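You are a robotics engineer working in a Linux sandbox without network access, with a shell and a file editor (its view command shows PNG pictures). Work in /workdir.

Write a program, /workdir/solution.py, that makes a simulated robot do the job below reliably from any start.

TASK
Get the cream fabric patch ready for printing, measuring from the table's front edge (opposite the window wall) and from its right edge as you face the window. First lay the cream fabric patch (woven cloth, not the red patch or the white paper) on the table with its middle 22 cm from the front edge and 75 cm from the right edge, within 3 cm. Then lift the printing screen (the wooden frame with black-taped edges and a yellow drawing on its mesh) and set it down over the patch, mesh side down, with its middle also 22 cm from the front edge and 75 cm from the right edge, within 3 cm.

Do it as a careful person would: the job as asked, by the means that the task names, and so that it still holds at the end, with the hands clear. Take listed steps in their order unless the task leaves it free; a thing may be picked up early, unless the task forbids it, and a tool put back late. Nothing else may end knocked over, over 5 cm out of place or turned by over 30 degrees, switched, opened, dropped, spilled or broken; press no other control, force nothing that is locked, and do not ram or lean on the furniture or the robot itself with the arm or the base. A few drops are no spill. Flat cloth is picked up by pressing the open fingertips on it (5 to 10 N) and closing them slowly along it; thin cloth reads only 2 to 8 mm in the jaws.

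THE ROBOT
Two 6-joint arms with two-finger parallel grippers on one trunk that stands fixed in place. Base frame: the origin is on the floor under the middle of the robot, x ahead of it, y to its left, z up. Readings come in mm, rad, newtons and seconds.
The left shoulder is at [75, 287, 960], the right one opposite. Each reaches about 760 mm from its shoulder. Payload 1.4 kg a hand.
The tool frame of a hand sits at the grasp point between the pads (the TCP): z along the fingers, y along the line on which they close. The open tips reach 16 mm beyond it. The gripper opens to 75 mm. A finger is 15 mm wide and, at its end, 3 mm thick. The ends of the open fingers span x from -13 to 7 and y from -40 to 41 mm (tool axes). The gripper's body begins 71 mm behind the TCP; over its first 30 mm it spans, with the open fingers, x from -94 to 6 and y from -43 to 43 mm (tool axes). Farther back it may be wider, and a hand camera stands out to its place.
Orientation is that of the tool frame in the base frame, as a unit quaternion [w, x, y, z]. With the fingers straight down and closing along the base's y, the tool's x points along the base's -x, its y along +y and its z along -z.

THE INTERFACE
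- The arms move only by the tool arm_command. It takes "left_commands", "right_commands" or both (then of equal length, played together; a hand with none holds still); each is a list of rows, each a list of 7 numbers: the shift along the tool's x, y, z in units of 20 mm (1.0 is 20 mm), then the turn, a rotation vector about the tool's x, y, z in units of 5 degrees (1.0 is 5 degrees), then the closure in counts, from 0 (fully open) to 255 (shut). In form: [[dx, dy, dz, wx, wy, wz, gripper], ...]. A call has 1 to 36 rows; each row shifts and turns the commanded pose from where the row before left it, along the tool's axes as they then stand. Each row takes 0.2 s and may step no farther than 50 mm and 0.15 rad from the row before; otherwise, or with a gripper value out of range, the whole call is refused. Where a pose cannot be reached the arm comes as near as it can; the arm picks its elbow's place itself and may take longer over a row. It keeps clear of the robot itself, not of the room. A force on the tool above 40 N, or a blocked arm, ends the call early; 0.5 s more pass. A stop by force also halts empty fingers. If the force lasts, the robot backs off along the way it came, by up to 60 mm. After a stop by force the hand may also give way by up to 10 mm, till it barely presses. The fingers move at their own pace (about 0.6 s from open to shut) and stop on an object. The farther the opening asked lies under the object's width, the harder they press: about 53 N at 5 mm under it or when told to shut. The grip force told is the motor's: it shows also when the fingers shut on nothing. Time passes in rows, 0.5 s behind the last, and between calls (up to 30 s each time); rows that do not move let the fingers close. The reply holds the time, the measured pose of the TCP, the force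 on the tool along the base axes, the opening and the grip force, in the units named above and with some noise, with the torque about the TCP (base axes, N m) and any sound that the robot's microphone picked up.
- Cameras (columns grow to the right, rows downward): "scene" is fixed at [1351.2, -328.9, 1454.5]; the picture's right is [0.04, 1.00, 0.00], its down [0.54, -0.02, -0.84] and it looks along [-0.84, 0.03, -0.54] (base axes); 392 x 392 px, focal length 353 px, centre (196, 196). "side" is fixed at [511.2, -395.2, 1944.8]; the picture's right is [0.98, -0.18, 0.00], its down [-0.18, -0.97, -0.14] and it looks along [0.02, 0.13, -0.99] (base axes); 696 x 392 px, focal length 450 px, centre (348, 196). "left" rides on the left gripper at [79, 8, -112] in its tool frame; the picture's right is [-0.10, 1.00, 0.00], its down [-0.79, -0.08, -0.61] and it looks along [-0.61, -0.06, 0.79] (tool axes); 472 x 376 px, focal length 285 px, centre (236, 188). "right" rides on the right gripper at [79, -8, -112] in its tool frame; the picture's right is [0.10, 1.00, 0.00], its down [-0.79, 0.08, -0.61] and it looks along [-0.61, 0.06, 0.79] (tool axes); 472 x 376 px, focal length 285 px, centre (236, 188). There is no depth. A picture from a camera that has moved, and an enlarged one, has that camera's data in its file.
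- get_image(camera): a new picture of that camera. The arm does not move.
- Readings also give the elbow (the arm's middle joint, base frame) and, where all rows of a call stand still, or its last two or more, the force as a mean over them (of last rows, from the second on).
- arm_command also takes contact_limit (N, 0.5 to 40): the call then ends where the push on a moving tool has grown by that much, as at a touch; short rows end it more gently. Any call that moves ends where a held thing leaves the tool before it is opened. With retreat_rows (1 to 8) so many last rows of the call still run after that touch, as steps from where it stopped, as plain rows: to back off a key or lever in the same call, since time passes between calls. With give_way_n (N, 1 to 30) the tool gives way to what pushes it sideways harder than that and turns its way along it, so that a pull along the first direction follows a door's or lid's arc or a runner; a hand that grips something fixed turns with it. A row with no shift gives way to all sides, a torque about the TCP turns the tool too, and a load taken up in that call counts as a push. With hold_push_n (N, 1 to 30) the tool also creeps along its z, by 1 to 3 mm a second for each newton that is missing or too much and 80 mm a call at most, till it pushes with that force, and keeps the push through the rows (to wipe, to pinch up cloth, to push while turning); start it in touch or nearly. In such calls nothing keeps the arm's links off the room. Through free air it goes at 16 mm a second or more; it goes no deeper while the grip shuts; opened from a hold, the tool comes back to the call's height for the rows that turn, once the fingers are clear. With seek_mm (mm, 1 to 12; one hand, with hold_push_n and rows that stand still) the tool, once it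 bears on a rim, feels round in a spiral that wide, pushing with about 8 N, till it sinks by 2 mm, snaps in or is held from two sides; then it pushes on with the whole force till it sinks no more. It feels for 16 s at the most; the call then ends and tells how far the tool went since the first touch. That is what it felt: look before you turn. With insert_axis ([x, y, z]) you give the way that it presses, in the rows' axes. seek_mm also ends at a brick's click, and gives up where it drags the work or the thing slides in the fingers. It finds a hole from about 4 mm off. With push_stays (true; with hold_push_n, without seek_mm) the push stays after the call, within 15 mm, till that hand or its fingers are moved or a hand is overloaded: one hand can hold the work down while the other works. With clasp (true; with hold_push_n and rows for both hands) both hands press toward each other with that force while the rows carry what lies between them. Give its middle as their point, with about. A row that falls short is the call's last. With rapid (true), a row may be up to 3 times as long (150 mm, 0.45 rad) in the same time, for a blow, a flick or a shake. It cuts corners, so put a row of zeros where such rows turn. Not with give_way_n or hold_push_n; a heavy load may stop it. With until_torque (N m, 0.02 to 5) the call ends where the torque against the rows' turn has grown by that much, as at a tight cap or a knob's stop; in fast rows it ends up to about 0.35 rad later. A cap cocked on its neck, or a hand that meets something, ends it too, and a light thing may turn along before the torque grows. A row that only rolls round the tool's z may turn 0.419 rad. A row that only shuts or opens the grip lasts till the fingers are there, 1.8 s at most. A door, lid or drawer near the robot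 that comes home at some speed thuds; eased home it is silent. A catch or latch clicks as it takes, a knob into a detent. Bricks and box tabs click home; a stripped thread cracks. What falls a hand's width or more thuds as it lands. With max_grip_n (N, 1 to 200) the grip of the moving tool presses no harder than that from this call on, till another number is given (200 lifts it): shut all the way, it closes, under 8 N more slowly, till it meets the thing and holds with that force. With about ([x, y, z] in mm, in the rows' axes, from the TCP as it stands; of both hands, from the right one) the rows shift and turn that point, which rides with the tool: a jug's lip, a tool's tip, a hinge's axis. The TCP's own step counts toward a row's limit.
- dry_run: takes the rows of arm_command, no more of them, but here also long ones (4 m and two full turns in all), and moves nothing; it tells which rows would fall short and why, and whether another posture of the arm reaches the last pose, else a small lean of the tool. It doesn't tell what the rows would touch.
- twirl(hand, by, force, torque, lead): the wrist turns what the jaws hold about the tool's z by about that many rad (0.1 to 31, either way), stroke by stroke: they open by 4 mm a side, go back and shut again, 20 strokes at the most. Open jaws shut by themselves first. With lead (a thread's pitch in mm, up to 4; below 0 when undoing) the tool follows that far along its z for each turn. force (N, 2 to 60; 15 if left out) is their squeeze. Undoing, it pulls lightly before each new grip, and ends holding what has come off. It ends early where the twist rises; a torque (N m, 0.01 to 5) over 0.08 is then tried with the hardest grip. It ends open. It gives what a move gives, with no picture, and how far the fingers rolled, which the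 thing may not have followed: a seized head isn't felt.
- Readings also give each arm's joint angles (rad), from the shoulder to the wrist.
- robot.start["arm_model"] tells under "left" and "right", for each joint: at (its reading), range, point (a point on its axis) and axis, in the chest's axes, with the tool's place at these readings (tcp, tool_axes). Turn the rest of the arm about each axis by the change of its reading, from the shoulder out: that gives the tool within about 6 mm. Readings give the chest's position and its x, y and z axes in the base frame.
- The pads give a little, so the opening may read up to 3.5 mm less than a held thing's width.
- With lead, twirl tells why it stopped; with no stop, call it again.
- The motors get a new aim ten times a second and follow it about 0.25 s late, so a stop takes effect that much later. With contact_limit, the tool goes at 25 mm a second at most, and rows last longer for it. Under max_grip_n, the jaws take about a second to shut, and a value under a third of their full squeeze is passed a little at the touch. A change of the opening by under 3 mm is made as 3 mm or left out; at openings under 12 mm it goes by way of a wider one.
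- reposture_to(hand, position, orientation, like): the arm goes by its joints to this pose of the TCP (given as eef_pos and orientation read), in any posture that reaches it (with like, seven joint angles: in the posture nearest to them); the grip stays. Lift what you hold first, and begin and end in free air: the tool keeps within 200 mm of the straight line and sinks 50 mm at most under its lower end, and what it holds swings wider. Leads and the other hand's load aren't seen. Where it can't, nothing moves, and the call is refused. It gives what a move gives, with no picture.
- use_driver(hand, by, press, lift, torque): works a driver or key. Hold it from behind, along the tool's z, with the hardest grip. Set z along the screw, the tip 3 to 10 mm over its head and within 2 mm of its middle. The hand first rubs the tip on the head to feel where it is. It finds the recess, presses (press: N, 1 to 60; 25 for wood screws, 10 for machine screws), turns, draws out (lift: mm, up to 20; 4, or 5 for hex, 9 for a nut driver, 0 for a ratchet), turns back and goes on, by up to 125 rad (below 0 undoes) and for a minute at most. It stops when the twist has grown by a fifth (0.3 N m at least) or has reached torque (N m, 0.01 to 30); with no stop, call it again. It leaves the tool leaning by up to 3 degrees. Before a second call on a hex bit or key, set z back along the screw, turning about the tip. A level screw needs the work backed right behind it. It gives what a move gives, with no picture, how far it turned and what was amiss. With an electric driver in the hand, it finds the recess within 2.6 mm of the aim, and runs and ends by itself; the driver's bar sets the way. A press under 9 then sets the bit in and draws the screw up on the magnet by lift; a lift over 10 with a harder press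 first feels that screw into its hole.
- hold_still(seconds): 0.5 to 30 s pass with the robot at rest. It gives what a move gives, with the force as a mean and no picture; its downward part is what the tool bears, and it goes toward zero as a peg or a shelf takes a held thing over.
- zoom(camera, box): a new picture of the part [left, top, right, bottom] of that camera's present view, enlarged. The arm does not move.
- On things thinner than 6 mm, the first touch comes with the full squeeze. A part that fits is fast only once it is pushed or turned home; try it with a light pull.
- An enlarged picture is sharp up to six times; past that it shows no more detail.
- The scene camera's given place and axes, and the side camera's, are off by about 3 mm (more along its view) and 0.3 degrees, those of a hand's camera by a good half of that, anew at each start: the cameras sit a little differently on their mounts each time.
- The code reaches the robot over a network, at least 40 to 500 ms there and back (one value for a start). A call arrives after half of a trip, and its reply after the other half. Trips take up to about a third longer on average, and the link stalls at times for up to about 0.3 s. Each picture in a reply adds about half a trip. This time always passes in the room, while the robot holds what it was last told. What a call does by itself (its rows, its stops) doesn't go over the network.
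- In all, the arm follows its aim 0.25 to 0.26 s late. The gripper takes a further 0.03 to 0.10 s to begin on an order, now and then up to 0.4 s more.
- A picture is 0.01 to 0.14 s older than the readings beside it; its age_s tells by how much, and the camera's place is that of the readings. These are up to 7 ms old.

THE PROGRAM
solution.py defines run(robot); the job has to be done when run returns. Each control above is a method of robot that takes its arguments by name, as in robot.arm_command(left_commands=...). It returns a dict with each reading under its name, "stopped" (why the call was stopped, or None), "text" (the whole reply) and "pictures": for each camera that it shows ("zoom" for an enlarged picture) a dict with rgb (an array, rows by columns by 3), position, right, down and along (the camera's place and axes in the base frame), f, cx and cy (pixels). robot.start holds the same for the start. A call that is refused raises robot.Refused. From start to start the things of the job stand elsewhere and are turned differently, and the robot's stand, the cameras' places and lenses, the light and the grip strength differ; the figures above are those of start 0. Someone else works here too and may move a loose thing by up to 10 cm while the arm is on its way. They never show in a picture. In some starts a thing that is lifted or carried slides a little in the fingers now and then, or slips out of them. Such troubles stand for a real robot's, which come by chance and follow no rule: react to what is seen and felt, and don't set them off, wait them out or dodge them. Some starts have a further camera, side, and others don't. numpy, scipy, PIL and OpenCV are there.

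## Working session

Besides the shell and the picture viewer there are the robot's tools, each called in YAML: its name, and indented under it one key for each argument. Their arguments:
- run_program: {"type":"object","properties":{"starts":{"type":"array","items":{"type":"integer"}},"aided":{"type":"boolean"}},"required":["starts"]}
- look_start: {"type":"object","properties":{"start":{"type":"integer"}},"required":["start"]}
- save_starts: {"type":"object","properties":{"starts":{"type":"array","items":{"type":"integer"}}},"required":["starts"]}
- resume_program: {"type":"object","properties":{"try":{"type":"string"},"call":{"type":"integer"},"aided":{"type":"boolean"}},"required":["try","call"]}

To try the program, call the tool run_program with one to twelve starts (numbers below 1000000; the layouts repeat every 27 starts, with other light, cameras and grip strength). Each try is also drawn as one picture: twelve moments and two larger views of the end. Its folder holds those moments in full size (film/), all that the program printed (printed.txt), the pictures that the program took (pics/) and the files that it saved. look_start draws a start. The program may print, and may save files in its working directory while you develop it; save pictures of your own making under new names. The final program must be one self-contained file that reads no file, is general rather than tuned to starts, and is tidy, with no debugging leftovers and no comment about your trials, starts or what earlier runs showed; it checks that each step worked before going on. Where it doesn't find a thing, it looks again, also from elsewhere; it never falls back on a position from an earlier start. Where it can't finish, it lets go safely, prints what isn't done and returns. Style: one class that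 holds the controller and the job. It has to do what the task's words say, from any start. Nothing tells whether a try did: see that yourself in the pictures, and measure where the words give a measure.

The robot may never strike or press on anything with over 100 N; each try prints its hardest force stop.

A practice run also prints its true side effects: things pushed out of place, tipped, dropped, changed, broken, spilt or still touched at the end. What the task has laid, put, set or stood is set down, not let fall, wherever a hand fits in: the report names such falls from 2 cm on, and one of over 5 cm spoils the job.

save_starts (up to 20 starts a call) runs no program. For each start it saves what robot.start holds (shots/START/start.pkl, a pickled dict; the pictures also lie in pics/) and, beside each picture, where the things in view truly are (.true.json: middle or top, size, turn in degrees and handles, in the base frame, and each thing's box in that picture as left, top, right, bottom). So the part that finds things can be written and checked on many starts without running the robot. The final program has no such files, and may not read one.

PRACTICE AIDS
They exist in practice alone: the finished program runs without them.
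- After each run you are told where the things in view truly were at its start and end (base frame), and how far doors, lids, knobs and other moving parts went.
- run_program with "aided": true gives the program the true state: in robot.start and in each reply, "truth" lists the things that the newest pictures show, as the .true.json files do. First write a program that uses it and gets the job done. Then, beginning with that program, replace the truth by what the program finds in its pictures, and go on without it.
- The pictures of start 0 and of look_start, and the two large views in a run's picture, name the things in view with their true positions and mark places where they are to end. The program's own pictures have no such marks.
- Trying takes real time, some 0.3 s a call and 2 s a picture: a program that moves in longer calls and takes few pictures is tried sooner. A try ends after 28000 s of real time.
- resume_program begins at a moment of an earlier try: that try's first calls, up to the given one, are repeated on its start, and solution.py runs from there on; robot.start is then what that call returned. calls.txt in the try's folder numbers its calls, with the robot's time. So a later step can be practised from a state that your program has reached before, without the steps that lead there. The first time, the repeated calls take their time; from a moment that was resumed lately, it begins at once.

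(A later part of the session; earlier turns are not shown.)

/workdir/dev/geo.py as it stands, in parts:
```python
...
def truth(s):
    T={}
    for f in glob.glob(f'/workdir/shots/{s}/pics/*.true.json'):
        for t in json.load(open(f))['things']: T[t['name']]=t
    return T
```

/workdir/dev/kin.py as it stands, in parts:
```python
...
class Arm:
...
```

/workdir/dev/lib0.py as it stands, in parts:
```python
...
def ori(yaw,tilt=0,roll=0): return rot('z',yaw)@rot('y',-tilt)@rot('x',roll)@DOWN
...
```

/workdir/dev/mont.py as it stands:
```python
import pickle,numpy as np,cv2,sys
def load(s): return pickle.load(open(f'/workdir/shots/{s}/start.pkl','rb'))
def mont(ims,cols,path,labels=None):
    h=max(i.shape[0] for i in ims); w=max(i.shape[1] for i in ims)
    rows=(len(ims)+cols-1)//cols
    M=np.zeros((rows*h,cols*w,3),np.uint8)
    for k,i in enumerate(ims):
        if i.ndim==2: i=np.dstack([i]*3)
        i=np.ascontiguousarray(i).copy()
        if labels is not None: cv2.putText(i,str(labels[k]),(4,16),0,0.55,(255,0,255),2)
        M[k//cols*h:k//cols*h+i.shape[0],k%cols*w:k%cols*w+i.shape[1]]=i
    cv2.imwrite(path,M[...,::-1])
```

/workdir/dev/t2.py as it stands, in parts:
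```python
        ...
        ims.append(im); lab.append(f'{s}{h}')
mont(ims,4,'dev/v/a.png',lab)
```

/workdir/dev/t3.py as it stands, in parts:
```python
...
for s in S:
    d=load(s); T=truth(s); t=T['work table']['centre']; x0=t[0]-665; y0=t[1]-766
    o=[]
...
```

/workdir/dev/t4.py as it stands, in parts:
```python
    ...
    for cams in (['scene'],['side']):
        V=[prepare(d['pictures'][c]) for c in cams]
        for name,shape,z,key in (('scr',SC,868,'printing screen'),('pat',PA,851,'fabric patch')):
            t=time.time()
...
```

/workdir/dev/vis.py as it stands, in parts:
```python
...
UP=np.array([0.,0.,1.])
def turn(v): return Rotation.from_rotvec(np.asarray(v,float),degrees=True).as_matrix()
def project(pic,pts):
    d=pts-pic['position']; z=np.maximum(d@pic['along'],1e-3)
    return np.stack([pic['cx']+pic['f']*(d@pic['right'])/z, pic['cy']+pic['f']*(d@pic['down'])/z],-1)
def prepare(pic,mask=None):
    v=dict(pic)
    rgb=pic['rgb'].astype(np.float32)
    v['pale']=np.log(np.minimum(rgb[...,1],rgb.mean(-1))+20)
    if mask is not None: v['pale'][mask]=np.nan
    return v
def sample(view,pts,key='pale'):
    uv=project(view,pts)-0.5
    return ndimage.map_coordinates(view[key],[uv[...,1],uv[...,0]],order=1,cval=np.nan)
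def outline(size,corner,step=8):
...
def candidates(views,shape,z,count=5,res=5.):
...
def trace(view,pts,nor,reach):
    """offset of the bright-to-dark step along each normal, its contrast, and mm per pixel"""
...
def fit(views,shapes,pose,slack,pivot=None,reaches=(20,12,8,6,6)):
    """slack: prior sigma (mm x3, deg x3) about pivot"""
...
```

```bash
cd /workdir; cat >> dev/vis.py <<'E'

def blob(mask,pic,pts,radius):
    depth=(pts-pic['position'])@pic['along']
    if depth.min()<10: return
    uv=project(pic,pts); a=np.linspace(0,2*np.pi,12,endpoint=False)
    ring=uv[:,None]+(pic['f']*radius/depth)[:,None,None]*np.c_[np.cos(a),np.sin(a)]
    cv2.fillConvexPoly(mask,cv2.convexHull(np.clip(ring.reshape(-1,2),-5000,5000).astype(np.int32)),1)
def finger(side,width):
    y=width/2
    return np.array([[x,side*(y+dy),z] for x,dy,z in [(-13,0,16),(7,2,16),(-50,0,-55),(18,0,-55),(-50,12,-55),(18,18,-55)]])
def robot_mask(pic,name,arms,r):
    mask=np.zeros(pic['rgb'].shape[:2],np.uint8)
    for hand,arm in arms.items():
        q=np.array(r[hand+'_joint angles'])[arm.keep]
        pts=arm.points(q); p=np.array(r[hand+'_eef_pos']); qq=r[hand+'_orientation']; R=Rotation.from_quat([*qq[1:],qq[0]]).as_matrix()
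        own=name==hand
        for side in(1,-1): blob(mask,pic,p+finger(side,r[hand+'_grip_width'])@R.T,3 if own else 10)
        if own:
            mask[272:]=1; continue
        body=p+np.array([[-80,35,-80],[-80,-35,-80],[0,35,-80],[0,-35,-80]])@R.T
        blob(mask,pic,np.vstack([body,pts[5]]),35)
        blob(mask,pic,p+np.array([[0,0,-100],[85,0,-115]])@R.T,30)
        for a,b in zip(pts,pts[1:]): blob(mask,pic,np.array([a,b]),62)
    return mask>0
def line_scores(view,z,origin,normal,span,depth,angles,res=2.):
    """evidence for a straight step at each (angle, offset)"""
    tan=np.cross(UP,normal); d=np.arange(*depth,res); t=np.arange(*span,4.)
    out=[];seen=[]
    for ang in angles:
        G=origin+(d[:,None]+t*np.tan(np.radians(ang)))[...,None]*normal+t[None,:,None]*tan
        a=project(view,G); dn=project(view,G+normal)-a; dt=project(view,G+tan)-a
        px=np.clip(np.linalg.norm(dt,axis=-1)/np.maximum(np.abs(dn[...,0]*dt[...,1]-dn[...,1]*dt[...,0]),1e-6),1,10)[...,None]*normal
        m=[sample(view,G+k*px) for k in(-3.6,-1.2,1.2,3.6)]
        g=(m[2]-m[1])-0.5*((m[1]-m[0])+(m[3]-m[2]))
        g=np.where(g*(m[2]-m[1])>0,g,0*g)
        ok=np.isfinite(g); n=g.shape[1]//8*8
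        g=g[:,:n].reshape(len(d),-1,8).mean(-1); ok=np.isfinite(g); g=np.abs(np.nan_to_num(g))
        out.append((g**2/(g**2+0.04**2)).sum(1)*32); seen.append(ok.sum(1)*32)
    return d,np.array(out),np.array(seen)
E
cat >> dev/kin.py <<'E'
def _points(s,q):
    R=np.eye(3); t=np.zeros(3); P=[]
    Rs=Rot.from_rotvec(s.ax*(q-s.at)[:,None]).as_matrix()
    for i in range(6):
        P.append(R@s.pt[i]+t); t=R@(s.pt[i]-Rs[i]@s.pt[i])+t; R=R@Rs[i]
    return np.array(P)
Arm.points=_points
E
cat > dev/t5.py <<'E'
import sys,os,time; sys.path.insert(0,'dev')
from mont import *; from geo import truth; from vis import *; from kin import Arm
np.set_printoptions(precision=1,suppress=True,linewidth=220)
S=sorted(int(x) for x in os.listdir('shots'))
ims=[]
for s in (1,2,39):
    d=load(s); arms={h:Arm(d,h) for h in('left','right')}
    for c in('side','scene','left','right'):
        p=d['pictures'][c]; m=robot_mask(p,c,arms,d); im=p['rgb'].copy(); im[m,0]=150; ims.append(im if c!='side' else cv2.resize(im,None,fx=.68,fy=.68))
mont(ims,4,'dev/v/a.png')
box=np.array([[x,y,z] for x in(-154,154) for y in(-203,203) for z in(-9,9)])
rows=[]
for s in S:
    d=load(s); T=truth(s); arms={h:Arm(d,h) for h in('left','right')}; t=T['work table']['centre']; x0=t[0]-665; y0=t[1]-766
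    o=f'{s:6d}'
    for c in('scene','side'):
        p=d['pictures'][c]; m=robot_mask(p,c,arms,d).astype(np.uint8)
        sc=np.array(T['printing screen']['centre'])
        blob(m,p,box+sc,14); blob(m,p,np.array(T['fabric patch']['corners']),12)
        v=prepare(p,m>0)
        for nm,org,nor,span,depth,true in (('F',np.array([0,-100,850.]),np.array([-1.,0,0]),(-600,600),(-600,-200),-x0),('R',np.array([x0+220,0,850.]),np.array([0,-1.,0]),(-220,500),(-sc[1],1100),-y0)):
            ang=np.arange(-1,1.1,.5)
            dd,sc_,seen=line_scores(v,850,org,nor,span,depth,ang)
            q=sc_/(seen+60); near=np.abs(dd-true)<20
            i,j=np.unravel_index(np.where(near,q,-1).argmax(),q.shape)
            k=np.where(~near,q.max(0),-1).argmax()
            o+=f' | {nm} {dd[j]-true:4.0f} q{q[i,j]:.2f} L{seen[i,j]:4d} o{q.max(0)[k]:.2f}@{dd[k]-true:4.0f}'
            rows.append((s,c=='side',nm=='R',dd[j]-true,q[i,j],seen[i,j],q.max(0)[k],dd[k]-true))
    if S.index(s)<30: print(o)
pickle.dump(rows,open('dev/edges.pkl','wb'))
R=np.array(rows,float); np.set_printoptions(precision=2)
for c in(0,1):
  for e in(0,1):
    r=R[(R[:,1]==c)&(R[:,2]==e)&(R[:,5]>=96)]
    print(c,e,len(r),'err',r[:,3].mean(),r[:,3].std(),'q pct',np.percentile(r[:,4],[0,5,25,50]),'other',np.percentile(r[:,6],[50,90,100]))
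    print(r[r[:,6]>r[:,4]*0.8][:,[0,3,4,5,6,7]].tolist().__repr__()[:0],[(int(a[0]),round(a[4],2),int(a[5]),round(a[6],2),int(a[7])) for a in r[r[:,6]>r[:,4]*0.8].tolist()])
E
python3 dev/t5.py
```

```text
     0 | F    2 q0.89 L 768 o0.72@  88 | R    2 q0.84 L 352 o0.26@ -66 | F    0 q0.87 L 672 o0.38@ 148 | R    0 q0.73 L 192 o0.20@-154
     1 | F    6 q0.72 L 384 o0.73@ 130 | R    8 q0.53 L 224 o0.60@ 164 | F    8 q0.76 L 192 o0.34@  22 | R    4 q0.56 L 448 o0.23@-212
     2 | F   -4 q0.91 L 832 o0.76@  56 | R  -19 q0.00 L   0 o0.22@-377 | F    8 q0.79 L 384 o0.40@-294 | R   -3 q0.78 L 320 o0.20@-189
     3 | F   -4 q0.92 L 800 o0.88@  26 | R    8 q0.84 L 352 o0.71@  20 | F    0 q0.91 L 832 o0.44@-300 | R    0 q0.78 L 448 o0.21@-218
     4 | F   -4 q0.75 L 992 o0.67@ 130 | R    4 q0.29 L  32 o0.23@ -36 | F   -2 q0.88 L 736 o0.28@ 120 | R   -4 q0.74 L 416 o0.29@ -90
     5 | F    0 q0.91 L 736 o0.81@  20 | R    9 q0.81 L 384 o0.83@ 157 | F    0 q0.85 L 736 o0.41@ 148 | R    1 q0.80 L 480 o0.25@ -35
     6 | F    4 q0.83 L1184 o0.72@ 196 | R   -2 q0.51 L  64 o0.28@-336 | F    2 q0.85 L1088 o0.43@ 198 | R    0 q0.81 L 352 o0.20@-134
     7 | F   -6 q0.84 L 448 o0.61@ 188 | R  -14 q0.84 L 352 o0.79@ -22 | F    0 q0.83 L 352 o0.42@ 152 | R   -4 q0.76 L 256 o0.15@-280
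     8 | F   -6 q0.91 L 736 o0.84@ -20 | R    4 q0.60 L  96 o0.37@ -74 | F    2 q0.80 L 512 o0.37@-298 | R  -18 q0.00 L   0 o0.19@-356
     9 | F   10 q0.91 L1024 o0.79@  20 | R  -19 q0.00 L   0 o0.41@ -97 | F   -2 q0.80 L 704 o0.57@-298 | R   -3 q0.71 L 448 o0.40@-205
    10 | F    0 q0.91 L 800 o0.71@  62 | R   -3 q0.60 L 416 o0.83@ 137 | F   -2 q0.77 L 480 o0.35@  74 | R  -19 q0.00 L   0 o0.15@-267
    11 | F  -18 q0.82 L 288 o0.80@ -20 | R  -19 q0.00 L   0 o0.28@-137 | F    0 q0.77 L 704 o0.50@ 148 | R   -1 q0.68 L 160 o0.24@-355
    12 | F    4 q0.91 L 800 o0.77@  20 | R   -2 q0.87 L 480 o0.72@ 280 | F    6 q0.88 L 512 o0.43@  20 | R   -2 q0.87 L 704 o0.22@ -76
    13 | F   -2 q0.91 L 896 o0.69@ 124 | R    3 q0.78 L 224 o0.31@ -61 | F    4 q0.85 L 480 o0.30@-178 | R   -3 q0.87 L 704 o0.15@-203
    14 | F   -4 q0.83 L 320 o0.86@  52 | R   -3 q0.84 L 384 o0.66@ 233 | F   -2 q0.85 L 512 o0.55@  96 | R    1 q0.84 L 352 o0.23@-217
    15 | F    4 q0.90 L 896 o0.81@  20 | R  -18 q0.00 L   0 o0.25@-424 | F    0 q0.90 L1152 o0.52@-296 | R    0 q0.83 L 352 o0.30@-300
    16 | F    4 q0.84 L 384 o0.76@ 108 | R    6 q0.67 L 128 o0.58@  20 | F    0 q0.66 L 768 o0.34@ 128 | R  -18 q0.00 L   0 o0.20@-388
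    17 | F   -4 q0.64 L 288 o0.67@ 122 | R   -1 q0.81 L 288 o0.23@-215 | F    2 q0.86 L 768 o0.49@  20 | R   -1 q0.72 L 224 o0.26@ -23
    18 | F   10 q0.81 L 416 o0.68@  98 | R    7 q0.79 L 256 o0.65@  21 | F    0 q0.78 L 736 o0.37@-170 | R   -3 q0.81 L 320 o0.26@-161
    19 | F    4 q0.88 L1024 o0.70@ 144 | R   -4 q0.87 L 448 o0.83@ 238 | F    4 q0.87 L 416 o0.16@-150 | R   -2 q0.63 L 608 o0.12@-264
    20 | F   10 q0.86 L 512 o0.68@  90 | R   -1 q0.83 L 320 o0.31@ 107 | F  -10 q0.75 L 320 o0.49@ 122 | R   -1 q0.79 L 320 o0.35@ -21
    21 | F   -2 q0.81 L 352 o0.74@ 174 | R    4 q0.83 L 320 o0.26@ -34 | F    2 q0.83 L 576 o0.40@ 158 | R    4 q0.75 L 608 o0.39@  70
    22 | F    0 q0.92 L 800 o0.75@ -20 | R   -3 q0.77 L 480 o0.85@ 147 | F    0 q0.77 L 736 o0.31@-184 | R   -9 q0.58 L  96 o0.21@ -31
    23 | F   -4 q0.91 L 736 o0.70@ 122 | R  -10 q0.86 L 448 o0.78@ -20 | F    4 q0.85 L 416 o0.24@  20 | R    0 q0.64 L 512 o0.20@ -76
    24 | F    4 q0.92 L 864 o0.78@  80 | R    9 q0.86 L 384 o0.78@  77 | F    0 q0.79 L 224 o0.49@  82 | R  -19 q0.00 L   0 o0.33@-213
    25 | F    6 q0.93 L 896 o0.88@  20 | R    3 q0.76 L 224 o0.60@  21 | F    4 q0.86 L 448 o0.29@-174 | R    3 q0.69 L 352 o0.08@ -53
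    26 | F   -2 q0.92 L 768 o0.79@ -20 | R   -7 q0.88 L 480 o0.77@ -21 | F    4 q0.85 L 352 o0.26@-174 | R   -1 q0.86 L 576 o0.15@-279
    27 | F   -8 q0.92 L 832 o0.79@ -20 | R  -18 q0.00 L   0 o0.20@ -42 | F   -2 q0.82 L 448 o0.30@ 142 | R   -4 q0.77 L 224 o0.28@-260
    28 | F    4 q0.84 L 448 o0.74@ 120 | R   12 q0.71 L 160 o0.66@  20 | F   -2 q0.86 L 704 o0.50@ 148 | R    6 q0.81 L 352 o0.23@-350
    29 | F   10 q0.87 L 960 o0.77@  24 | R  -19 q0.00 L   0 o0.18@-267 | F   -4 q0.78 L 608 o0.43@-298 | R    5 q0.76 L 512 o0.35@-115
0 0 80 err 0.15 6.817440868830474 q pct [0.62 0.72 0.84 0.9 ] other [0.74 0.86 0.91]
 [(0, 0.89, 768, 0.72, 88), (1, 0.72, 384, 0.73, 130), (2, 0.91, 832, 0.76, 56), (3, 0.92, 800, 0.88, 26), (4, 0.75, 992, 0.67, 130), (5, 0.91, 736, 0.81, 20), (6, 0.83, 1184, 0.72, 196), (8, 0.91, 736, 0.84, -20), (9, 0.91, 1024, 0.79, 20), (11, 0.82, 288, 0.8, -20), (12, 0.91, 800, 0.77, 20), (14, 0.83, 320, 0.86, 52), (15, 0.9, 896, 0.81, 20), (16, 0.84, 384, 0.76, 108), (17, 0.64, 288, 0.67, 122), (18, 0.81, 416, 0.68, 98), (21, 0.81, 352, 0.74, 174), (22, 0.92, 800, 0.75, -20), (24, 0.92, 864, 0.78, 80), (25, 0.93, 896, 0.88, 20), (26, 0.92, 768, 0.79, -20), (27, 0.92, 832, 0.79, -20), (28, 0.84, 448, 0.74, 120), (29, 0.87, 960, 0.77, 24), (31, 0.92, 832, 0.8, 20), (32, 0.93, 928, 0.88, 22), (33, 0.89, 960, 0.74, 144), (34, 0.84, 320, 0.81, -20), (35, 0.9, 992, 0.74, 66), (36, 0.93, 1184, 0.87, 20), (38, 0.84, 352, 0.72, 94), (39, 0.88, 768, 0.76, 90), (41, 0.74, 416, 0.67, 72), (42, 0.91, 864, 0.85, 20), (43, 0.82, 320, 0.71, 114), (45, 0.88, 928, 0.75, 118), (46, 0.87, 960, 0.76, -20), (47, 0.87, 512, 0.73, 104), (48, 0.79, 608, 0.7, 182), (50, 0.93, 960, 0.91, 20), (55, 0.76, 224, 0.82, 88), (56, 0.75, 192, 0.62, -22), (57, 0.92, 800, 0.88, -20), (59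, 0.9, 992, 0.84, 22), (1000, 0.71, 352, 0.65, 132), (1001, 0.92, 800, 0.75, 58), (1002, 0.9, 800, 0.73, 56), (1004, 0.81, 736, 0.7, 96), (1006, 0.85, 480, 0.72, 178), (1007, 0.9, 736, 0.78, -20), (1008, 0.62, 992, 0.68, 34), (1009, 0.87, 864, 0.75, 20), (50010, 0.91, 704, 0.74, -20), (50011, 0.72, 512, 0.75, 176), (50013, 0.86, 1024, 0.75, 74), (50014, 0.92, 800, 0.76, -20), (700015, 0.92, 736, 0.76, -22), (700017, 0.91, 736, 0.87, 28), (700018, 0.75, 416, 0.7, 114), (999019, 0.93, 864, 0.91, 22)]
0 1 64 err -0.203125 7.124297525677532 q pct [0.11 0.6  0.78 0.82] other [0.61 0.82 0.87]
 [(1, 0.53, 224, 0.6, 164), (3, 0.84, 352, 0.71, 20), (5, 0.81, 384, 0.83, 157), (7, 0.84, 352, 0.79, -22), (10, 0.6, 416, 0.83, 137), (12, 0.87, 480, 0.72, 280), (16, 0.67, 128, 0.58, 20), (18, 0.79, 256, 0.65, 21), (19, 0.87, 448, 0.83, 238), (22, 0.77, 480, 0.85, 147), (23, 0.86, 448, 0.78, -20), (24, 0.86, 384, 0.78, 77), (26, 0.88, 480, 0.77, -21), (28, 0.71, 160, 0.66, 20), (32, 0.86, 480, 0.8, 243), (41, 0.11, 416, 0.22, -37), (42, 0.88, 448, 0.79, 20), (45, 0.85, 384, 0.74, 79), (49, 0.86, 480, 0.82, 211), (52, 0.82, 288, 0.74, 21), (55, 0.62, 224, 0.58, 122), (59, 0.6, 480, 0.87, 139), (1004, 0.71, 480, 0.82, 171), (1005, 0.84, 480, 0.86, 194), (1009, 0.81, 384, 0.74, 179), (50014, 0.84, 352, 0.8, 21), (700015, 0.84, 416, 0.72, 233), (700016, 0.81, 256, 0.78, 21), (700017, 0.72, 352, 0.74, 126)]
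1 0 79 err 0.7088607594936709 3.642755594654167 q pct [0.41 0.67 0.78 0.83] other [0.39 0.5  0.59]
 [(38, 0.41, 192, 0.35, -82)]
1 1 71 err -0.29577464788732394 3.3457745737739417 q pct [0.56 0.64 0.72 0.78] other [0.23 0.33 0.45]
 []
```

View /workdir/dev/v/a.png

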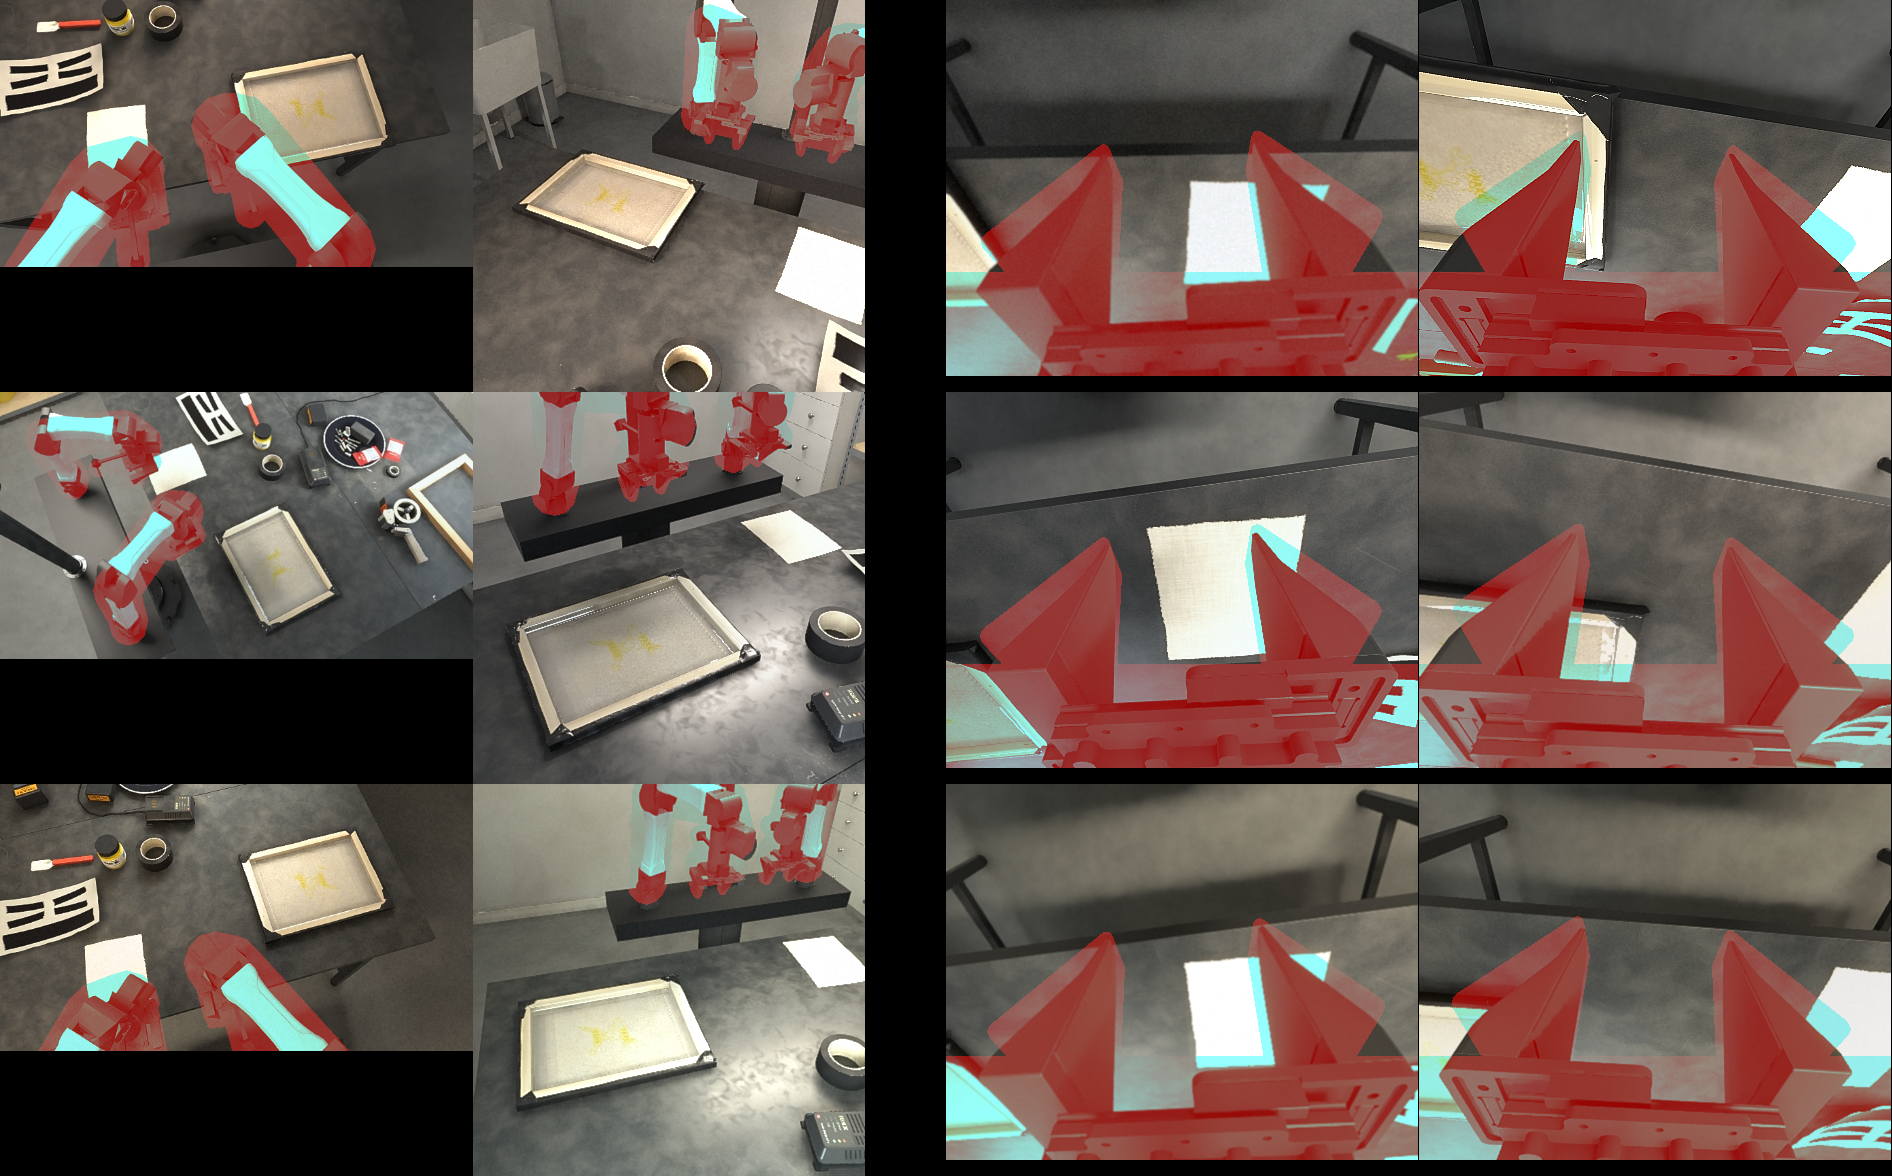

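```bash
cd /workdir; cat >> dev/vis.py <<'E'

def learn(view,shape,pose):
    P,N=shape; p,R=pose
    off,con,px=trace(view,p+P@R.T,N@R.T,6)
    ok=(con>0.1)&(np.abs(off)<7)
    return (P+off[:,None]*N)[ok],N[ok]
def aim(view,shape,pose,pivot,span=9,step=1.5):
    """coarse turn about the pivot that lays the outline on the picture"""
    P,N=shape; p,R=pose; pts=p+P@R.T; nor=N@R.T
    m=ndimage.gaussian_filter(view['pale'],3,truncate=2); gv,gu=np.gradient(m); n=np.hypot(gu,gv)+0.03
    v=dict(view,gu=gu/n,gv=gv/n)
    a=np.arange(-span,span+.1,step); W=np.stack(np.meshgrid(a,a,a),-1).reshape(-1,3); T=turn(W)
    Q=pivot+np.einsum('kij,nj->kni',T,pts-pivot); Qt=Q+np.einsum('kij,nj->kni',T,np.cross(UP,nor))
    t=project(view,Qt)-project(view,Q); t/=np.linalg.norm(t,axis=-1,keepdims=True)+1e-9
    s=sample(v,Q,'gu')*t[...,1]-sample(v,Q,'gv')*t[...,0]
    sc=np.nansum(s,1)/(0.5*np.isfinite(s).sum(1)+0.5*len(P))-0.0005*(W**2).sum(1)
    k=sc.argmax()
    return (pivot+T[k]@(p-pivot),T[k]@R),sc[k]
E
cat > dev/t6.py <<'E'
import sys,os,time,glob; sys.path.insert(0,'dev')
from mont import *; from geo import *; from vis import *; from kin import Arm
np.set_printoptions(precision=1,suppress=True,linewidth=220)
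SC=outline((291,394.5),42); PA=outline((218,170),8)
rv=lambda R: np.degrees(Rotation.from_matrix(R).as_rotvec())
d=load(0); v=prepare(d['pictures']['scene'])
pose=fit([v],[SC],(np.array([618,-456,868.]),np.eye(3)),[30,30,.01,.001,.001,10])[0]; L=learn(v,SC,pose); print(pose[0])
for f in sorted(glob.glob('runs/005*/pics/*scene.png'))[1:]:
    v=prepare(pic(f)); c=candidates([v],SC,885,1)[0]
    for sh in (L,):
        ps,q,sd,n=fit([v],[sh],c[1:],[30,30,30,5,5,10]); print(f[-13:],ps[0]-[0,0,9],rv(ps[1]),round(q,2),sd,end='   ')
    z=(ps[0]+np.array([[x,y,z] for x in(-154,154) for y in(-203,203) for z in(-18,0)])@ps[1].T)[:,2]; print(z.min().round(),z.max().round())
# hand calibration
arms={h:Arm(d,h) for h in('left','right')}
for s in range(8):
    d=load(s); T=truth(s); arms={h:Arm(d,h) for h in('left','right')}
    tp=np.array(T['fabric patch']['centre']); p=d['pictures']['left']; hv=prepare(p,robot_mask(p,'left',arms,d)); tcp=np.array(d['left_eef_pos'])
    for c in('ideal','scene','side'):
        cc='scene' if c=='ideal' else c
        v=prepare(d['pictures'][cc],robot_mask(d['pictures'][cc],cc,arms,d))
        pose=fit([v],[PA],(tp,turn([0,0,-3])),[30,30,.01,.001,.001,10])[0]; L=PA if c=='ideal' else learn(v,PA,pose)
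        p0,sc=aim(hv,L,pose,tcp); ps,q,sd,n=fit([hv],[L],p0,[8,8,6,5,5,5],tcp)
        E=pose[1]@ps[1].T; print(s,c,round(sc,2),round(q,2),n,rv(E),pose[0]+E@(tcp-ps[0])-tcp,sd)
d=load(0)
for f,tcp in (('002',[390.4,206.6,1002.5]),('004',[488,174.2,897.3])):
    p=pic(f'runs/007_start0/pics/{f}_left.png'); tcp=np.array(tcp)
    from kin import ori
    r=dict(d); r['left_eef_pos']=tcp; q=Rotation.from_matrix(ori(-20,20)).as_quat(); r['left_orientation']=[q[3],*q[:3]]
    hv=prepare(p,robot_mask(p,'left',{'left':arms['left']},r))
    for c in('ideal','scene','side'):
        cc='scene' if c=='ideal' else c
        v=prepare(d['pictures'][cc]); pose=fit([v],[PA],(np.array([501,171,851.]),turn([0,0,-3])),[30,30,.01,.001,.001,10])[0]; L=PA if c=='ideal' else learn(v,PA,pose)
        p0,sc=aim(hv,L,pose,tcp); ps,q,sd,n=fit([hv],[L],p0,[8,8,6,5,5,5],tcp)
        E=pose[1]@ps[1].T; print(f,c,round(sc,2),round(q,2),n,rv(E),pose[0]+E@(tcp-ps[0])-tcp,sd,'closing axis slope',np.degrees((E@ori(-20,20))[2,1]).round(1))
E
python3 dev/t6.py; grep truth runs/005*/printed.txt | cut -c38-140 | tail -17
```

```text
[ 615.6 -456.7  868. ]
011_scene.png [ 613.7 -457.6  860.3] [ 0.1  0.4 -1. ] 0.96 [2.2 0.6 1.8 0.5 0.2 0.4]   850.0 871.0
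014_scene.png [ 609.9 -461.5  875. ] [ 0.2 -0.4 -2. ] 0.97 [2.3 0.6 1.8 0.4 0.2 0.4]   864.0 886.0
017_scene.png [ 614.  -462.3  887.6] [-0.1 -1.5 -1.5] 0.96 [2.2 0.6 1.7 0.4 0.2 0.4]   874.0 901.0
020_scene.png [ 613.2 -458.8  892.5] [ 0.  -3.4 -1.2] 0.96 [2.2 0.6 1.6 0.4 0.2 0.4]   874.0 911.0
023_scene.png [ 613.4 -462.2  888.4] [-0.2 -1.1 -1.4] 0.98 [2.2 0.6 1.7 0.4 0.2 0.4]   876.0 901.0
026_scene.png [ 614.4 -462.1  877.5] [-0.3 -0.3 -1.3] 0.98 [2.2 0.6 1.7 0.4 0.2 0.4]   867.0 888.0
030_scene.png [ 582.2 -338.5  893.2] [-1.8 -1.7  8.2] 0.81 [2.5 0.8 1.7 0.5 0.3 0.4]   873.0 913.0
034_scene.png [ 581.6 -338.2  893. ] [-1.8 -1.7  8.2] 0.83 [2.5 0.8 1.7 0.5 0.3 0.4]   873.0 913.0
036_scene.png [ 581.6 -338.1  886.6] [-1.9 -2.1  8.3] 0.79 [2.6 0.8 1.8 0.5 0.3 0.5]   865.0 908.0
038_scene.png [ 582.4 -338.1  881. ] [-2.  -2.7  8.2] 0.76 [2.6 0.8 1.8 0.5 0.3 0.4]   857.0 905.0
040_scene.png [ 583.6 -338.   876.3] [-2.2 -3.2  8.2] 0.78 [2.6 0.8 1.8 0.5 0.3 0.4]   851.0 902.0
042_scene.png [ 579.6 -339.8  865.4] [-0.  -1.1  8.7] 0.88 [2.2 0.7 1.7 0.5 0.3 0.5]   853.0 878.0
044_scene.png [ 584.2 -337.7  862.3] [-1.8 -0.7  8.3] 0.78 [2.6 0.8 1.8 0.5 0.3 0.5]   845.0 879.0
046_scene.png [ 593.1 -338.2  863.2] [-1.9 -0.1  8.6] 0.78 [2.6 0.8 1.8 0.5 0.4 0.5]   847.0 879.0
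048_scene.png [ 599.7 -338.4  865. ] [-1.9  0.7  8.8] 0.81 [2.5 0.8 1.8 0.5 0.4 0.5]   847.0 883.0
050_scene.png [ 606.1 -337.8  866.7] [-1.9  1.4  9. ] 0.78 [2.5 0.8 1.8 0.5 0.4 0.5]   847.0 886.0
053_scene.png [ 602.9 -339.7  858.6] [-0.1  1.5  9.3] 0.95 [2.2 0.7 1.7 0.5 0.3 0.5]   846.0 872.0
0 ideal 0.31 1.0 29 [ 2.7 -1.  -5.5] [-0.3  2.3 -0.2] [7.6 5.9 5.9 1.9 1.9 0.7]
0 scene 0.31 1.0 28 [ 2.8 -0.4 -5.1] [-0.7  0.6 -0.2] [7.6 5.9 5.9 1.9 1.9 0.7]
0 side 0.3 1.0 28 [ 3.7 -0.2 -5.1] [-0.1  1.6  0. ] [7.6 6.1 5.9 2.  1.9 0.8]
1 ideal 0.33 1.0 29 [ 0.  -0.9  4.4] [-0.3  0.3 -0.1] [7.5 6.3 5.9 2.2 1.9 0.6]
1 scene 0.42 1.0 27 [0.5 0.1 4.9] [-0.3 -2.1 -0.1] [7.5 6.4 5.9 2.3 1.9 0.7]
1 side 0.29 0.44 27 [ 0.8 -4.8  2.2] [0.1 0.7 0.1] [8.  7.2 6.  3.2 5.  1.7]
2 ideal 0.58 1.0 66 [ 2.2  2.4 -1.6] [6.7 7.5 5.7] [1.1 3.6 3.9 0.9 0.6 0.5]
2 scene 0.6 1.0 66 [ 3.3  1.6 -1.6] [2.  4.1 4.3] [1.  3.5 2.9 0.9 0.5 0.4]
2 side 0.51 1.0 44 [ 3.   1.1 -1.4] [-5.2  4.3 -0.2] [1.3 4.4 5.9 1.  0.9 0.7]
3 ideal 0.59 1.0 68 [-2.   0.   2.4] [ 6.8 -2.1  6. ] [1.  3.5 2.8 0.9 0.4 0.5]
3 scene 0.63 1.0 67 [-1.1 -1.1  2.5] [ 6.5 -5.2 -1.6] [1.  3.3 2.8 0.8 0.4 0.4]
3 side 0.62 1.0 53 [-1.2 -1.1  2.7] [-0.1 -1.4  0.1] [1.9 3.2 2.9 0.8 0.5 0.4]
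4 ideal 0.43 0.83 47 [-1.9 -1.6  2.6] [-1.7 -0.5  1.4] [6.  4.1 4.6 1.1 2.1 0.4]
4 scene 0.41 1.0 39 [-1.6 -1.1  3.1] [ 2.7 -2.2 -2.5] [6.2 4.4 4.8 1.3 2.1 0.4]
4 side 0.45 1.0 30 [-0.1 -0.   3.2] [ 1.6  4.6 -2.5] [6.3 5.5 5.2 1.9 2.3 0.5]
5 ideal 0.46 0.96 46 [ 3.3 -0.1  0.4] [2.5 2.9 0.2] [2.1 4.8 5.2 1.3 1.  0.5]
5 scene 0.46 1.0 42 [4.6 0.5 0.5] [ 2.8 -1.3 -0.1] [2.6 5.  5.7 1.3 1.3 0.5]
5 side 0.41 1.0 37 [4.6 0.4 0.5] [ 4.7  4.5 -0.3] [2.3 5.  5.2 1.4 1.  0.5]
6 ideal 0.32 1.0 30 [4.7 0.7 1.6] [-0.4  4.  -0.5] [7.7 6.9 5.9 1.2 1.6 1.1]
6 scene 0.36 1.0 29 [5.  0.8 1.5] [-0.5  3.2 -0.4] [7.7 6.5 5.9 1.2 1.6 1. ]
6 side 0.25 1.0 19 [3.3 0.2 1.1] [-0.4  3.7 -0.5] [7.7 6.8 5.9 1.3 1.6 1. ]
7 ideal 0.35 1.0 33 [-3.6 -5.7 -1.6] [-0.2  0.  -0.1] [7.6 4.4 5.9 1.2 1.8 0.5]
7 scene 0.37 1.0 32 [-3.5 -5.7 -1.2] [-0.2 -1.4 -0. ] [7.6 6.3 5.9 2.2 1.9 0.5]
7 side 0.34 1.0 32 [-5.4 -5.5 -1.5] [-0.4 -1.1 -0.1] [7.6 6.4 5.9 2.3 1.9 0.5]
002 ideal 0.67 1.0 78 [ 2.6  0.7 -4.6] [-0.8  1.7 -4. ] [1.  2.6 2.3 0.8 0.4 0.4] closing axis slope 2.2
002 scene 0.69 1.0 79 [ 4.6  0.4 -4.5] [-4.7 -4.  -0.8] [1.  2.6 2.3 0.9 0.4 0.4] closing axis slope 4.2
002 side 0.64 1.0 77 [ 4.2  0.5 -4.4] [-4.2 -0.1 -2.3] [1.  2.6 2.4 0.9 0.4 0.4] closing axis slope 3.7
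004 ideal 0.4 1.0 43 [ 3.7 -0.  -3.2] [-4.5 -1.8 -3.1] [3.3 1.7 1.2 1.  0.7 0.7] closing axis slope 3.4
004 scene 0.41 1.0 37 [ 4.7  0.8 -4.6] [-0.6 -2.6 -1.2] [4.2 2.1 1.4 1.2 0.8 0.9] closing axis slope 4.0
004 side 0.41 1.0 42 [ 4.6  0.5 -4.3] [-3.7  0.5 -2.1] [3.4 1.9 1.2 1.1 0.7 0.7] closing axis slope 4.1
'centre': [616.0, -457.0, 860.0], 'yaw': -91.0, 'tilt': 0, 'foot_top_z': [850.0, 870.0]}
'centre': [612.0, -461.0, 875.0], 'yaw': -92.0, 'tilt': 0, 'foot_top_z': [865.0, 886.0]}
'centre': [617.0, -462.0, 888.0], 'yaw': -92.0, 'tilt': 1, 'foot_top_z': [875.0, 902.0]}
'centre': [617.0, -458.0, 893.0], 'yaw': -91.0, 'tilt': 3, 'foot_top_z': [875.0, 912.0]}
'centre': [617.0, -462.0, 889.0], 'yaw': -91.0, 'tilt': 1, 'foot_top_z': [876.0, 902.0]}
'centre': [617.0, -461.0, 878.0], 'yaw': -92.0, 'tilt': 0, 'foot_top_z': [867.0, 889.0]}
'centre': [576.0, -341.0, 891.0], 'yaw': -82.0, 'tilt': 1, 'foot_top_z': [877.0, 904.0]}
'centre': [576.0, -340.0, 891.0], 'yaw': -82.0, 'tilt': 1, 'foot_top_z': [877.0, 904.0]}
'centre': [576.0, -340.0, 884.0], 'yaw': -82.0, 'tilt': 2, 'foot_top_z': [869.0, 899.0]}
'centre': [577.0, -340.0, 878.0], 'yaw': -82.0, 'tilt': 2, 'foot_top_z': [862.0, 895.0]}
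'centre': [577.0, -340.0, 873.0], 'yaw': -82.0, 'tilt': 3, 'foot_top_z': [855.0, 892.0]}
'centre': [577.0, -340.0, 866.0], 'yaw': -82.0, 'tilt': 2, 'foot_top_z': [850.0, 881.0]}
'centre': [578.0, -340.0, 859.0], 'yaw': -82.0, 'tilt': 0, 'foot_top_z': [850.0, 868.0]}
'centre': [587.0, -340.0, 860.0], 'yaw': -81.0, 'tilt': 0, 'foot_top_z': [850.0, 871.0]}
'centre': [594.0, -340.0, 862.0], 'yaw': -81.0, 'tilt': 1, 'foot_top_z': [850.0, 874.0]}
'centre': [601.0, -340.0, 864.0], 'yaw': -81.0, 'tilt': 2, 'foot_top_z': [850.0, 878.0]}
'centre': [600.0, -340.0, 859.0], 'yaw': -81.0, 'tilt': 0, 'foot_top_z': [850.0, 868.0]}
```

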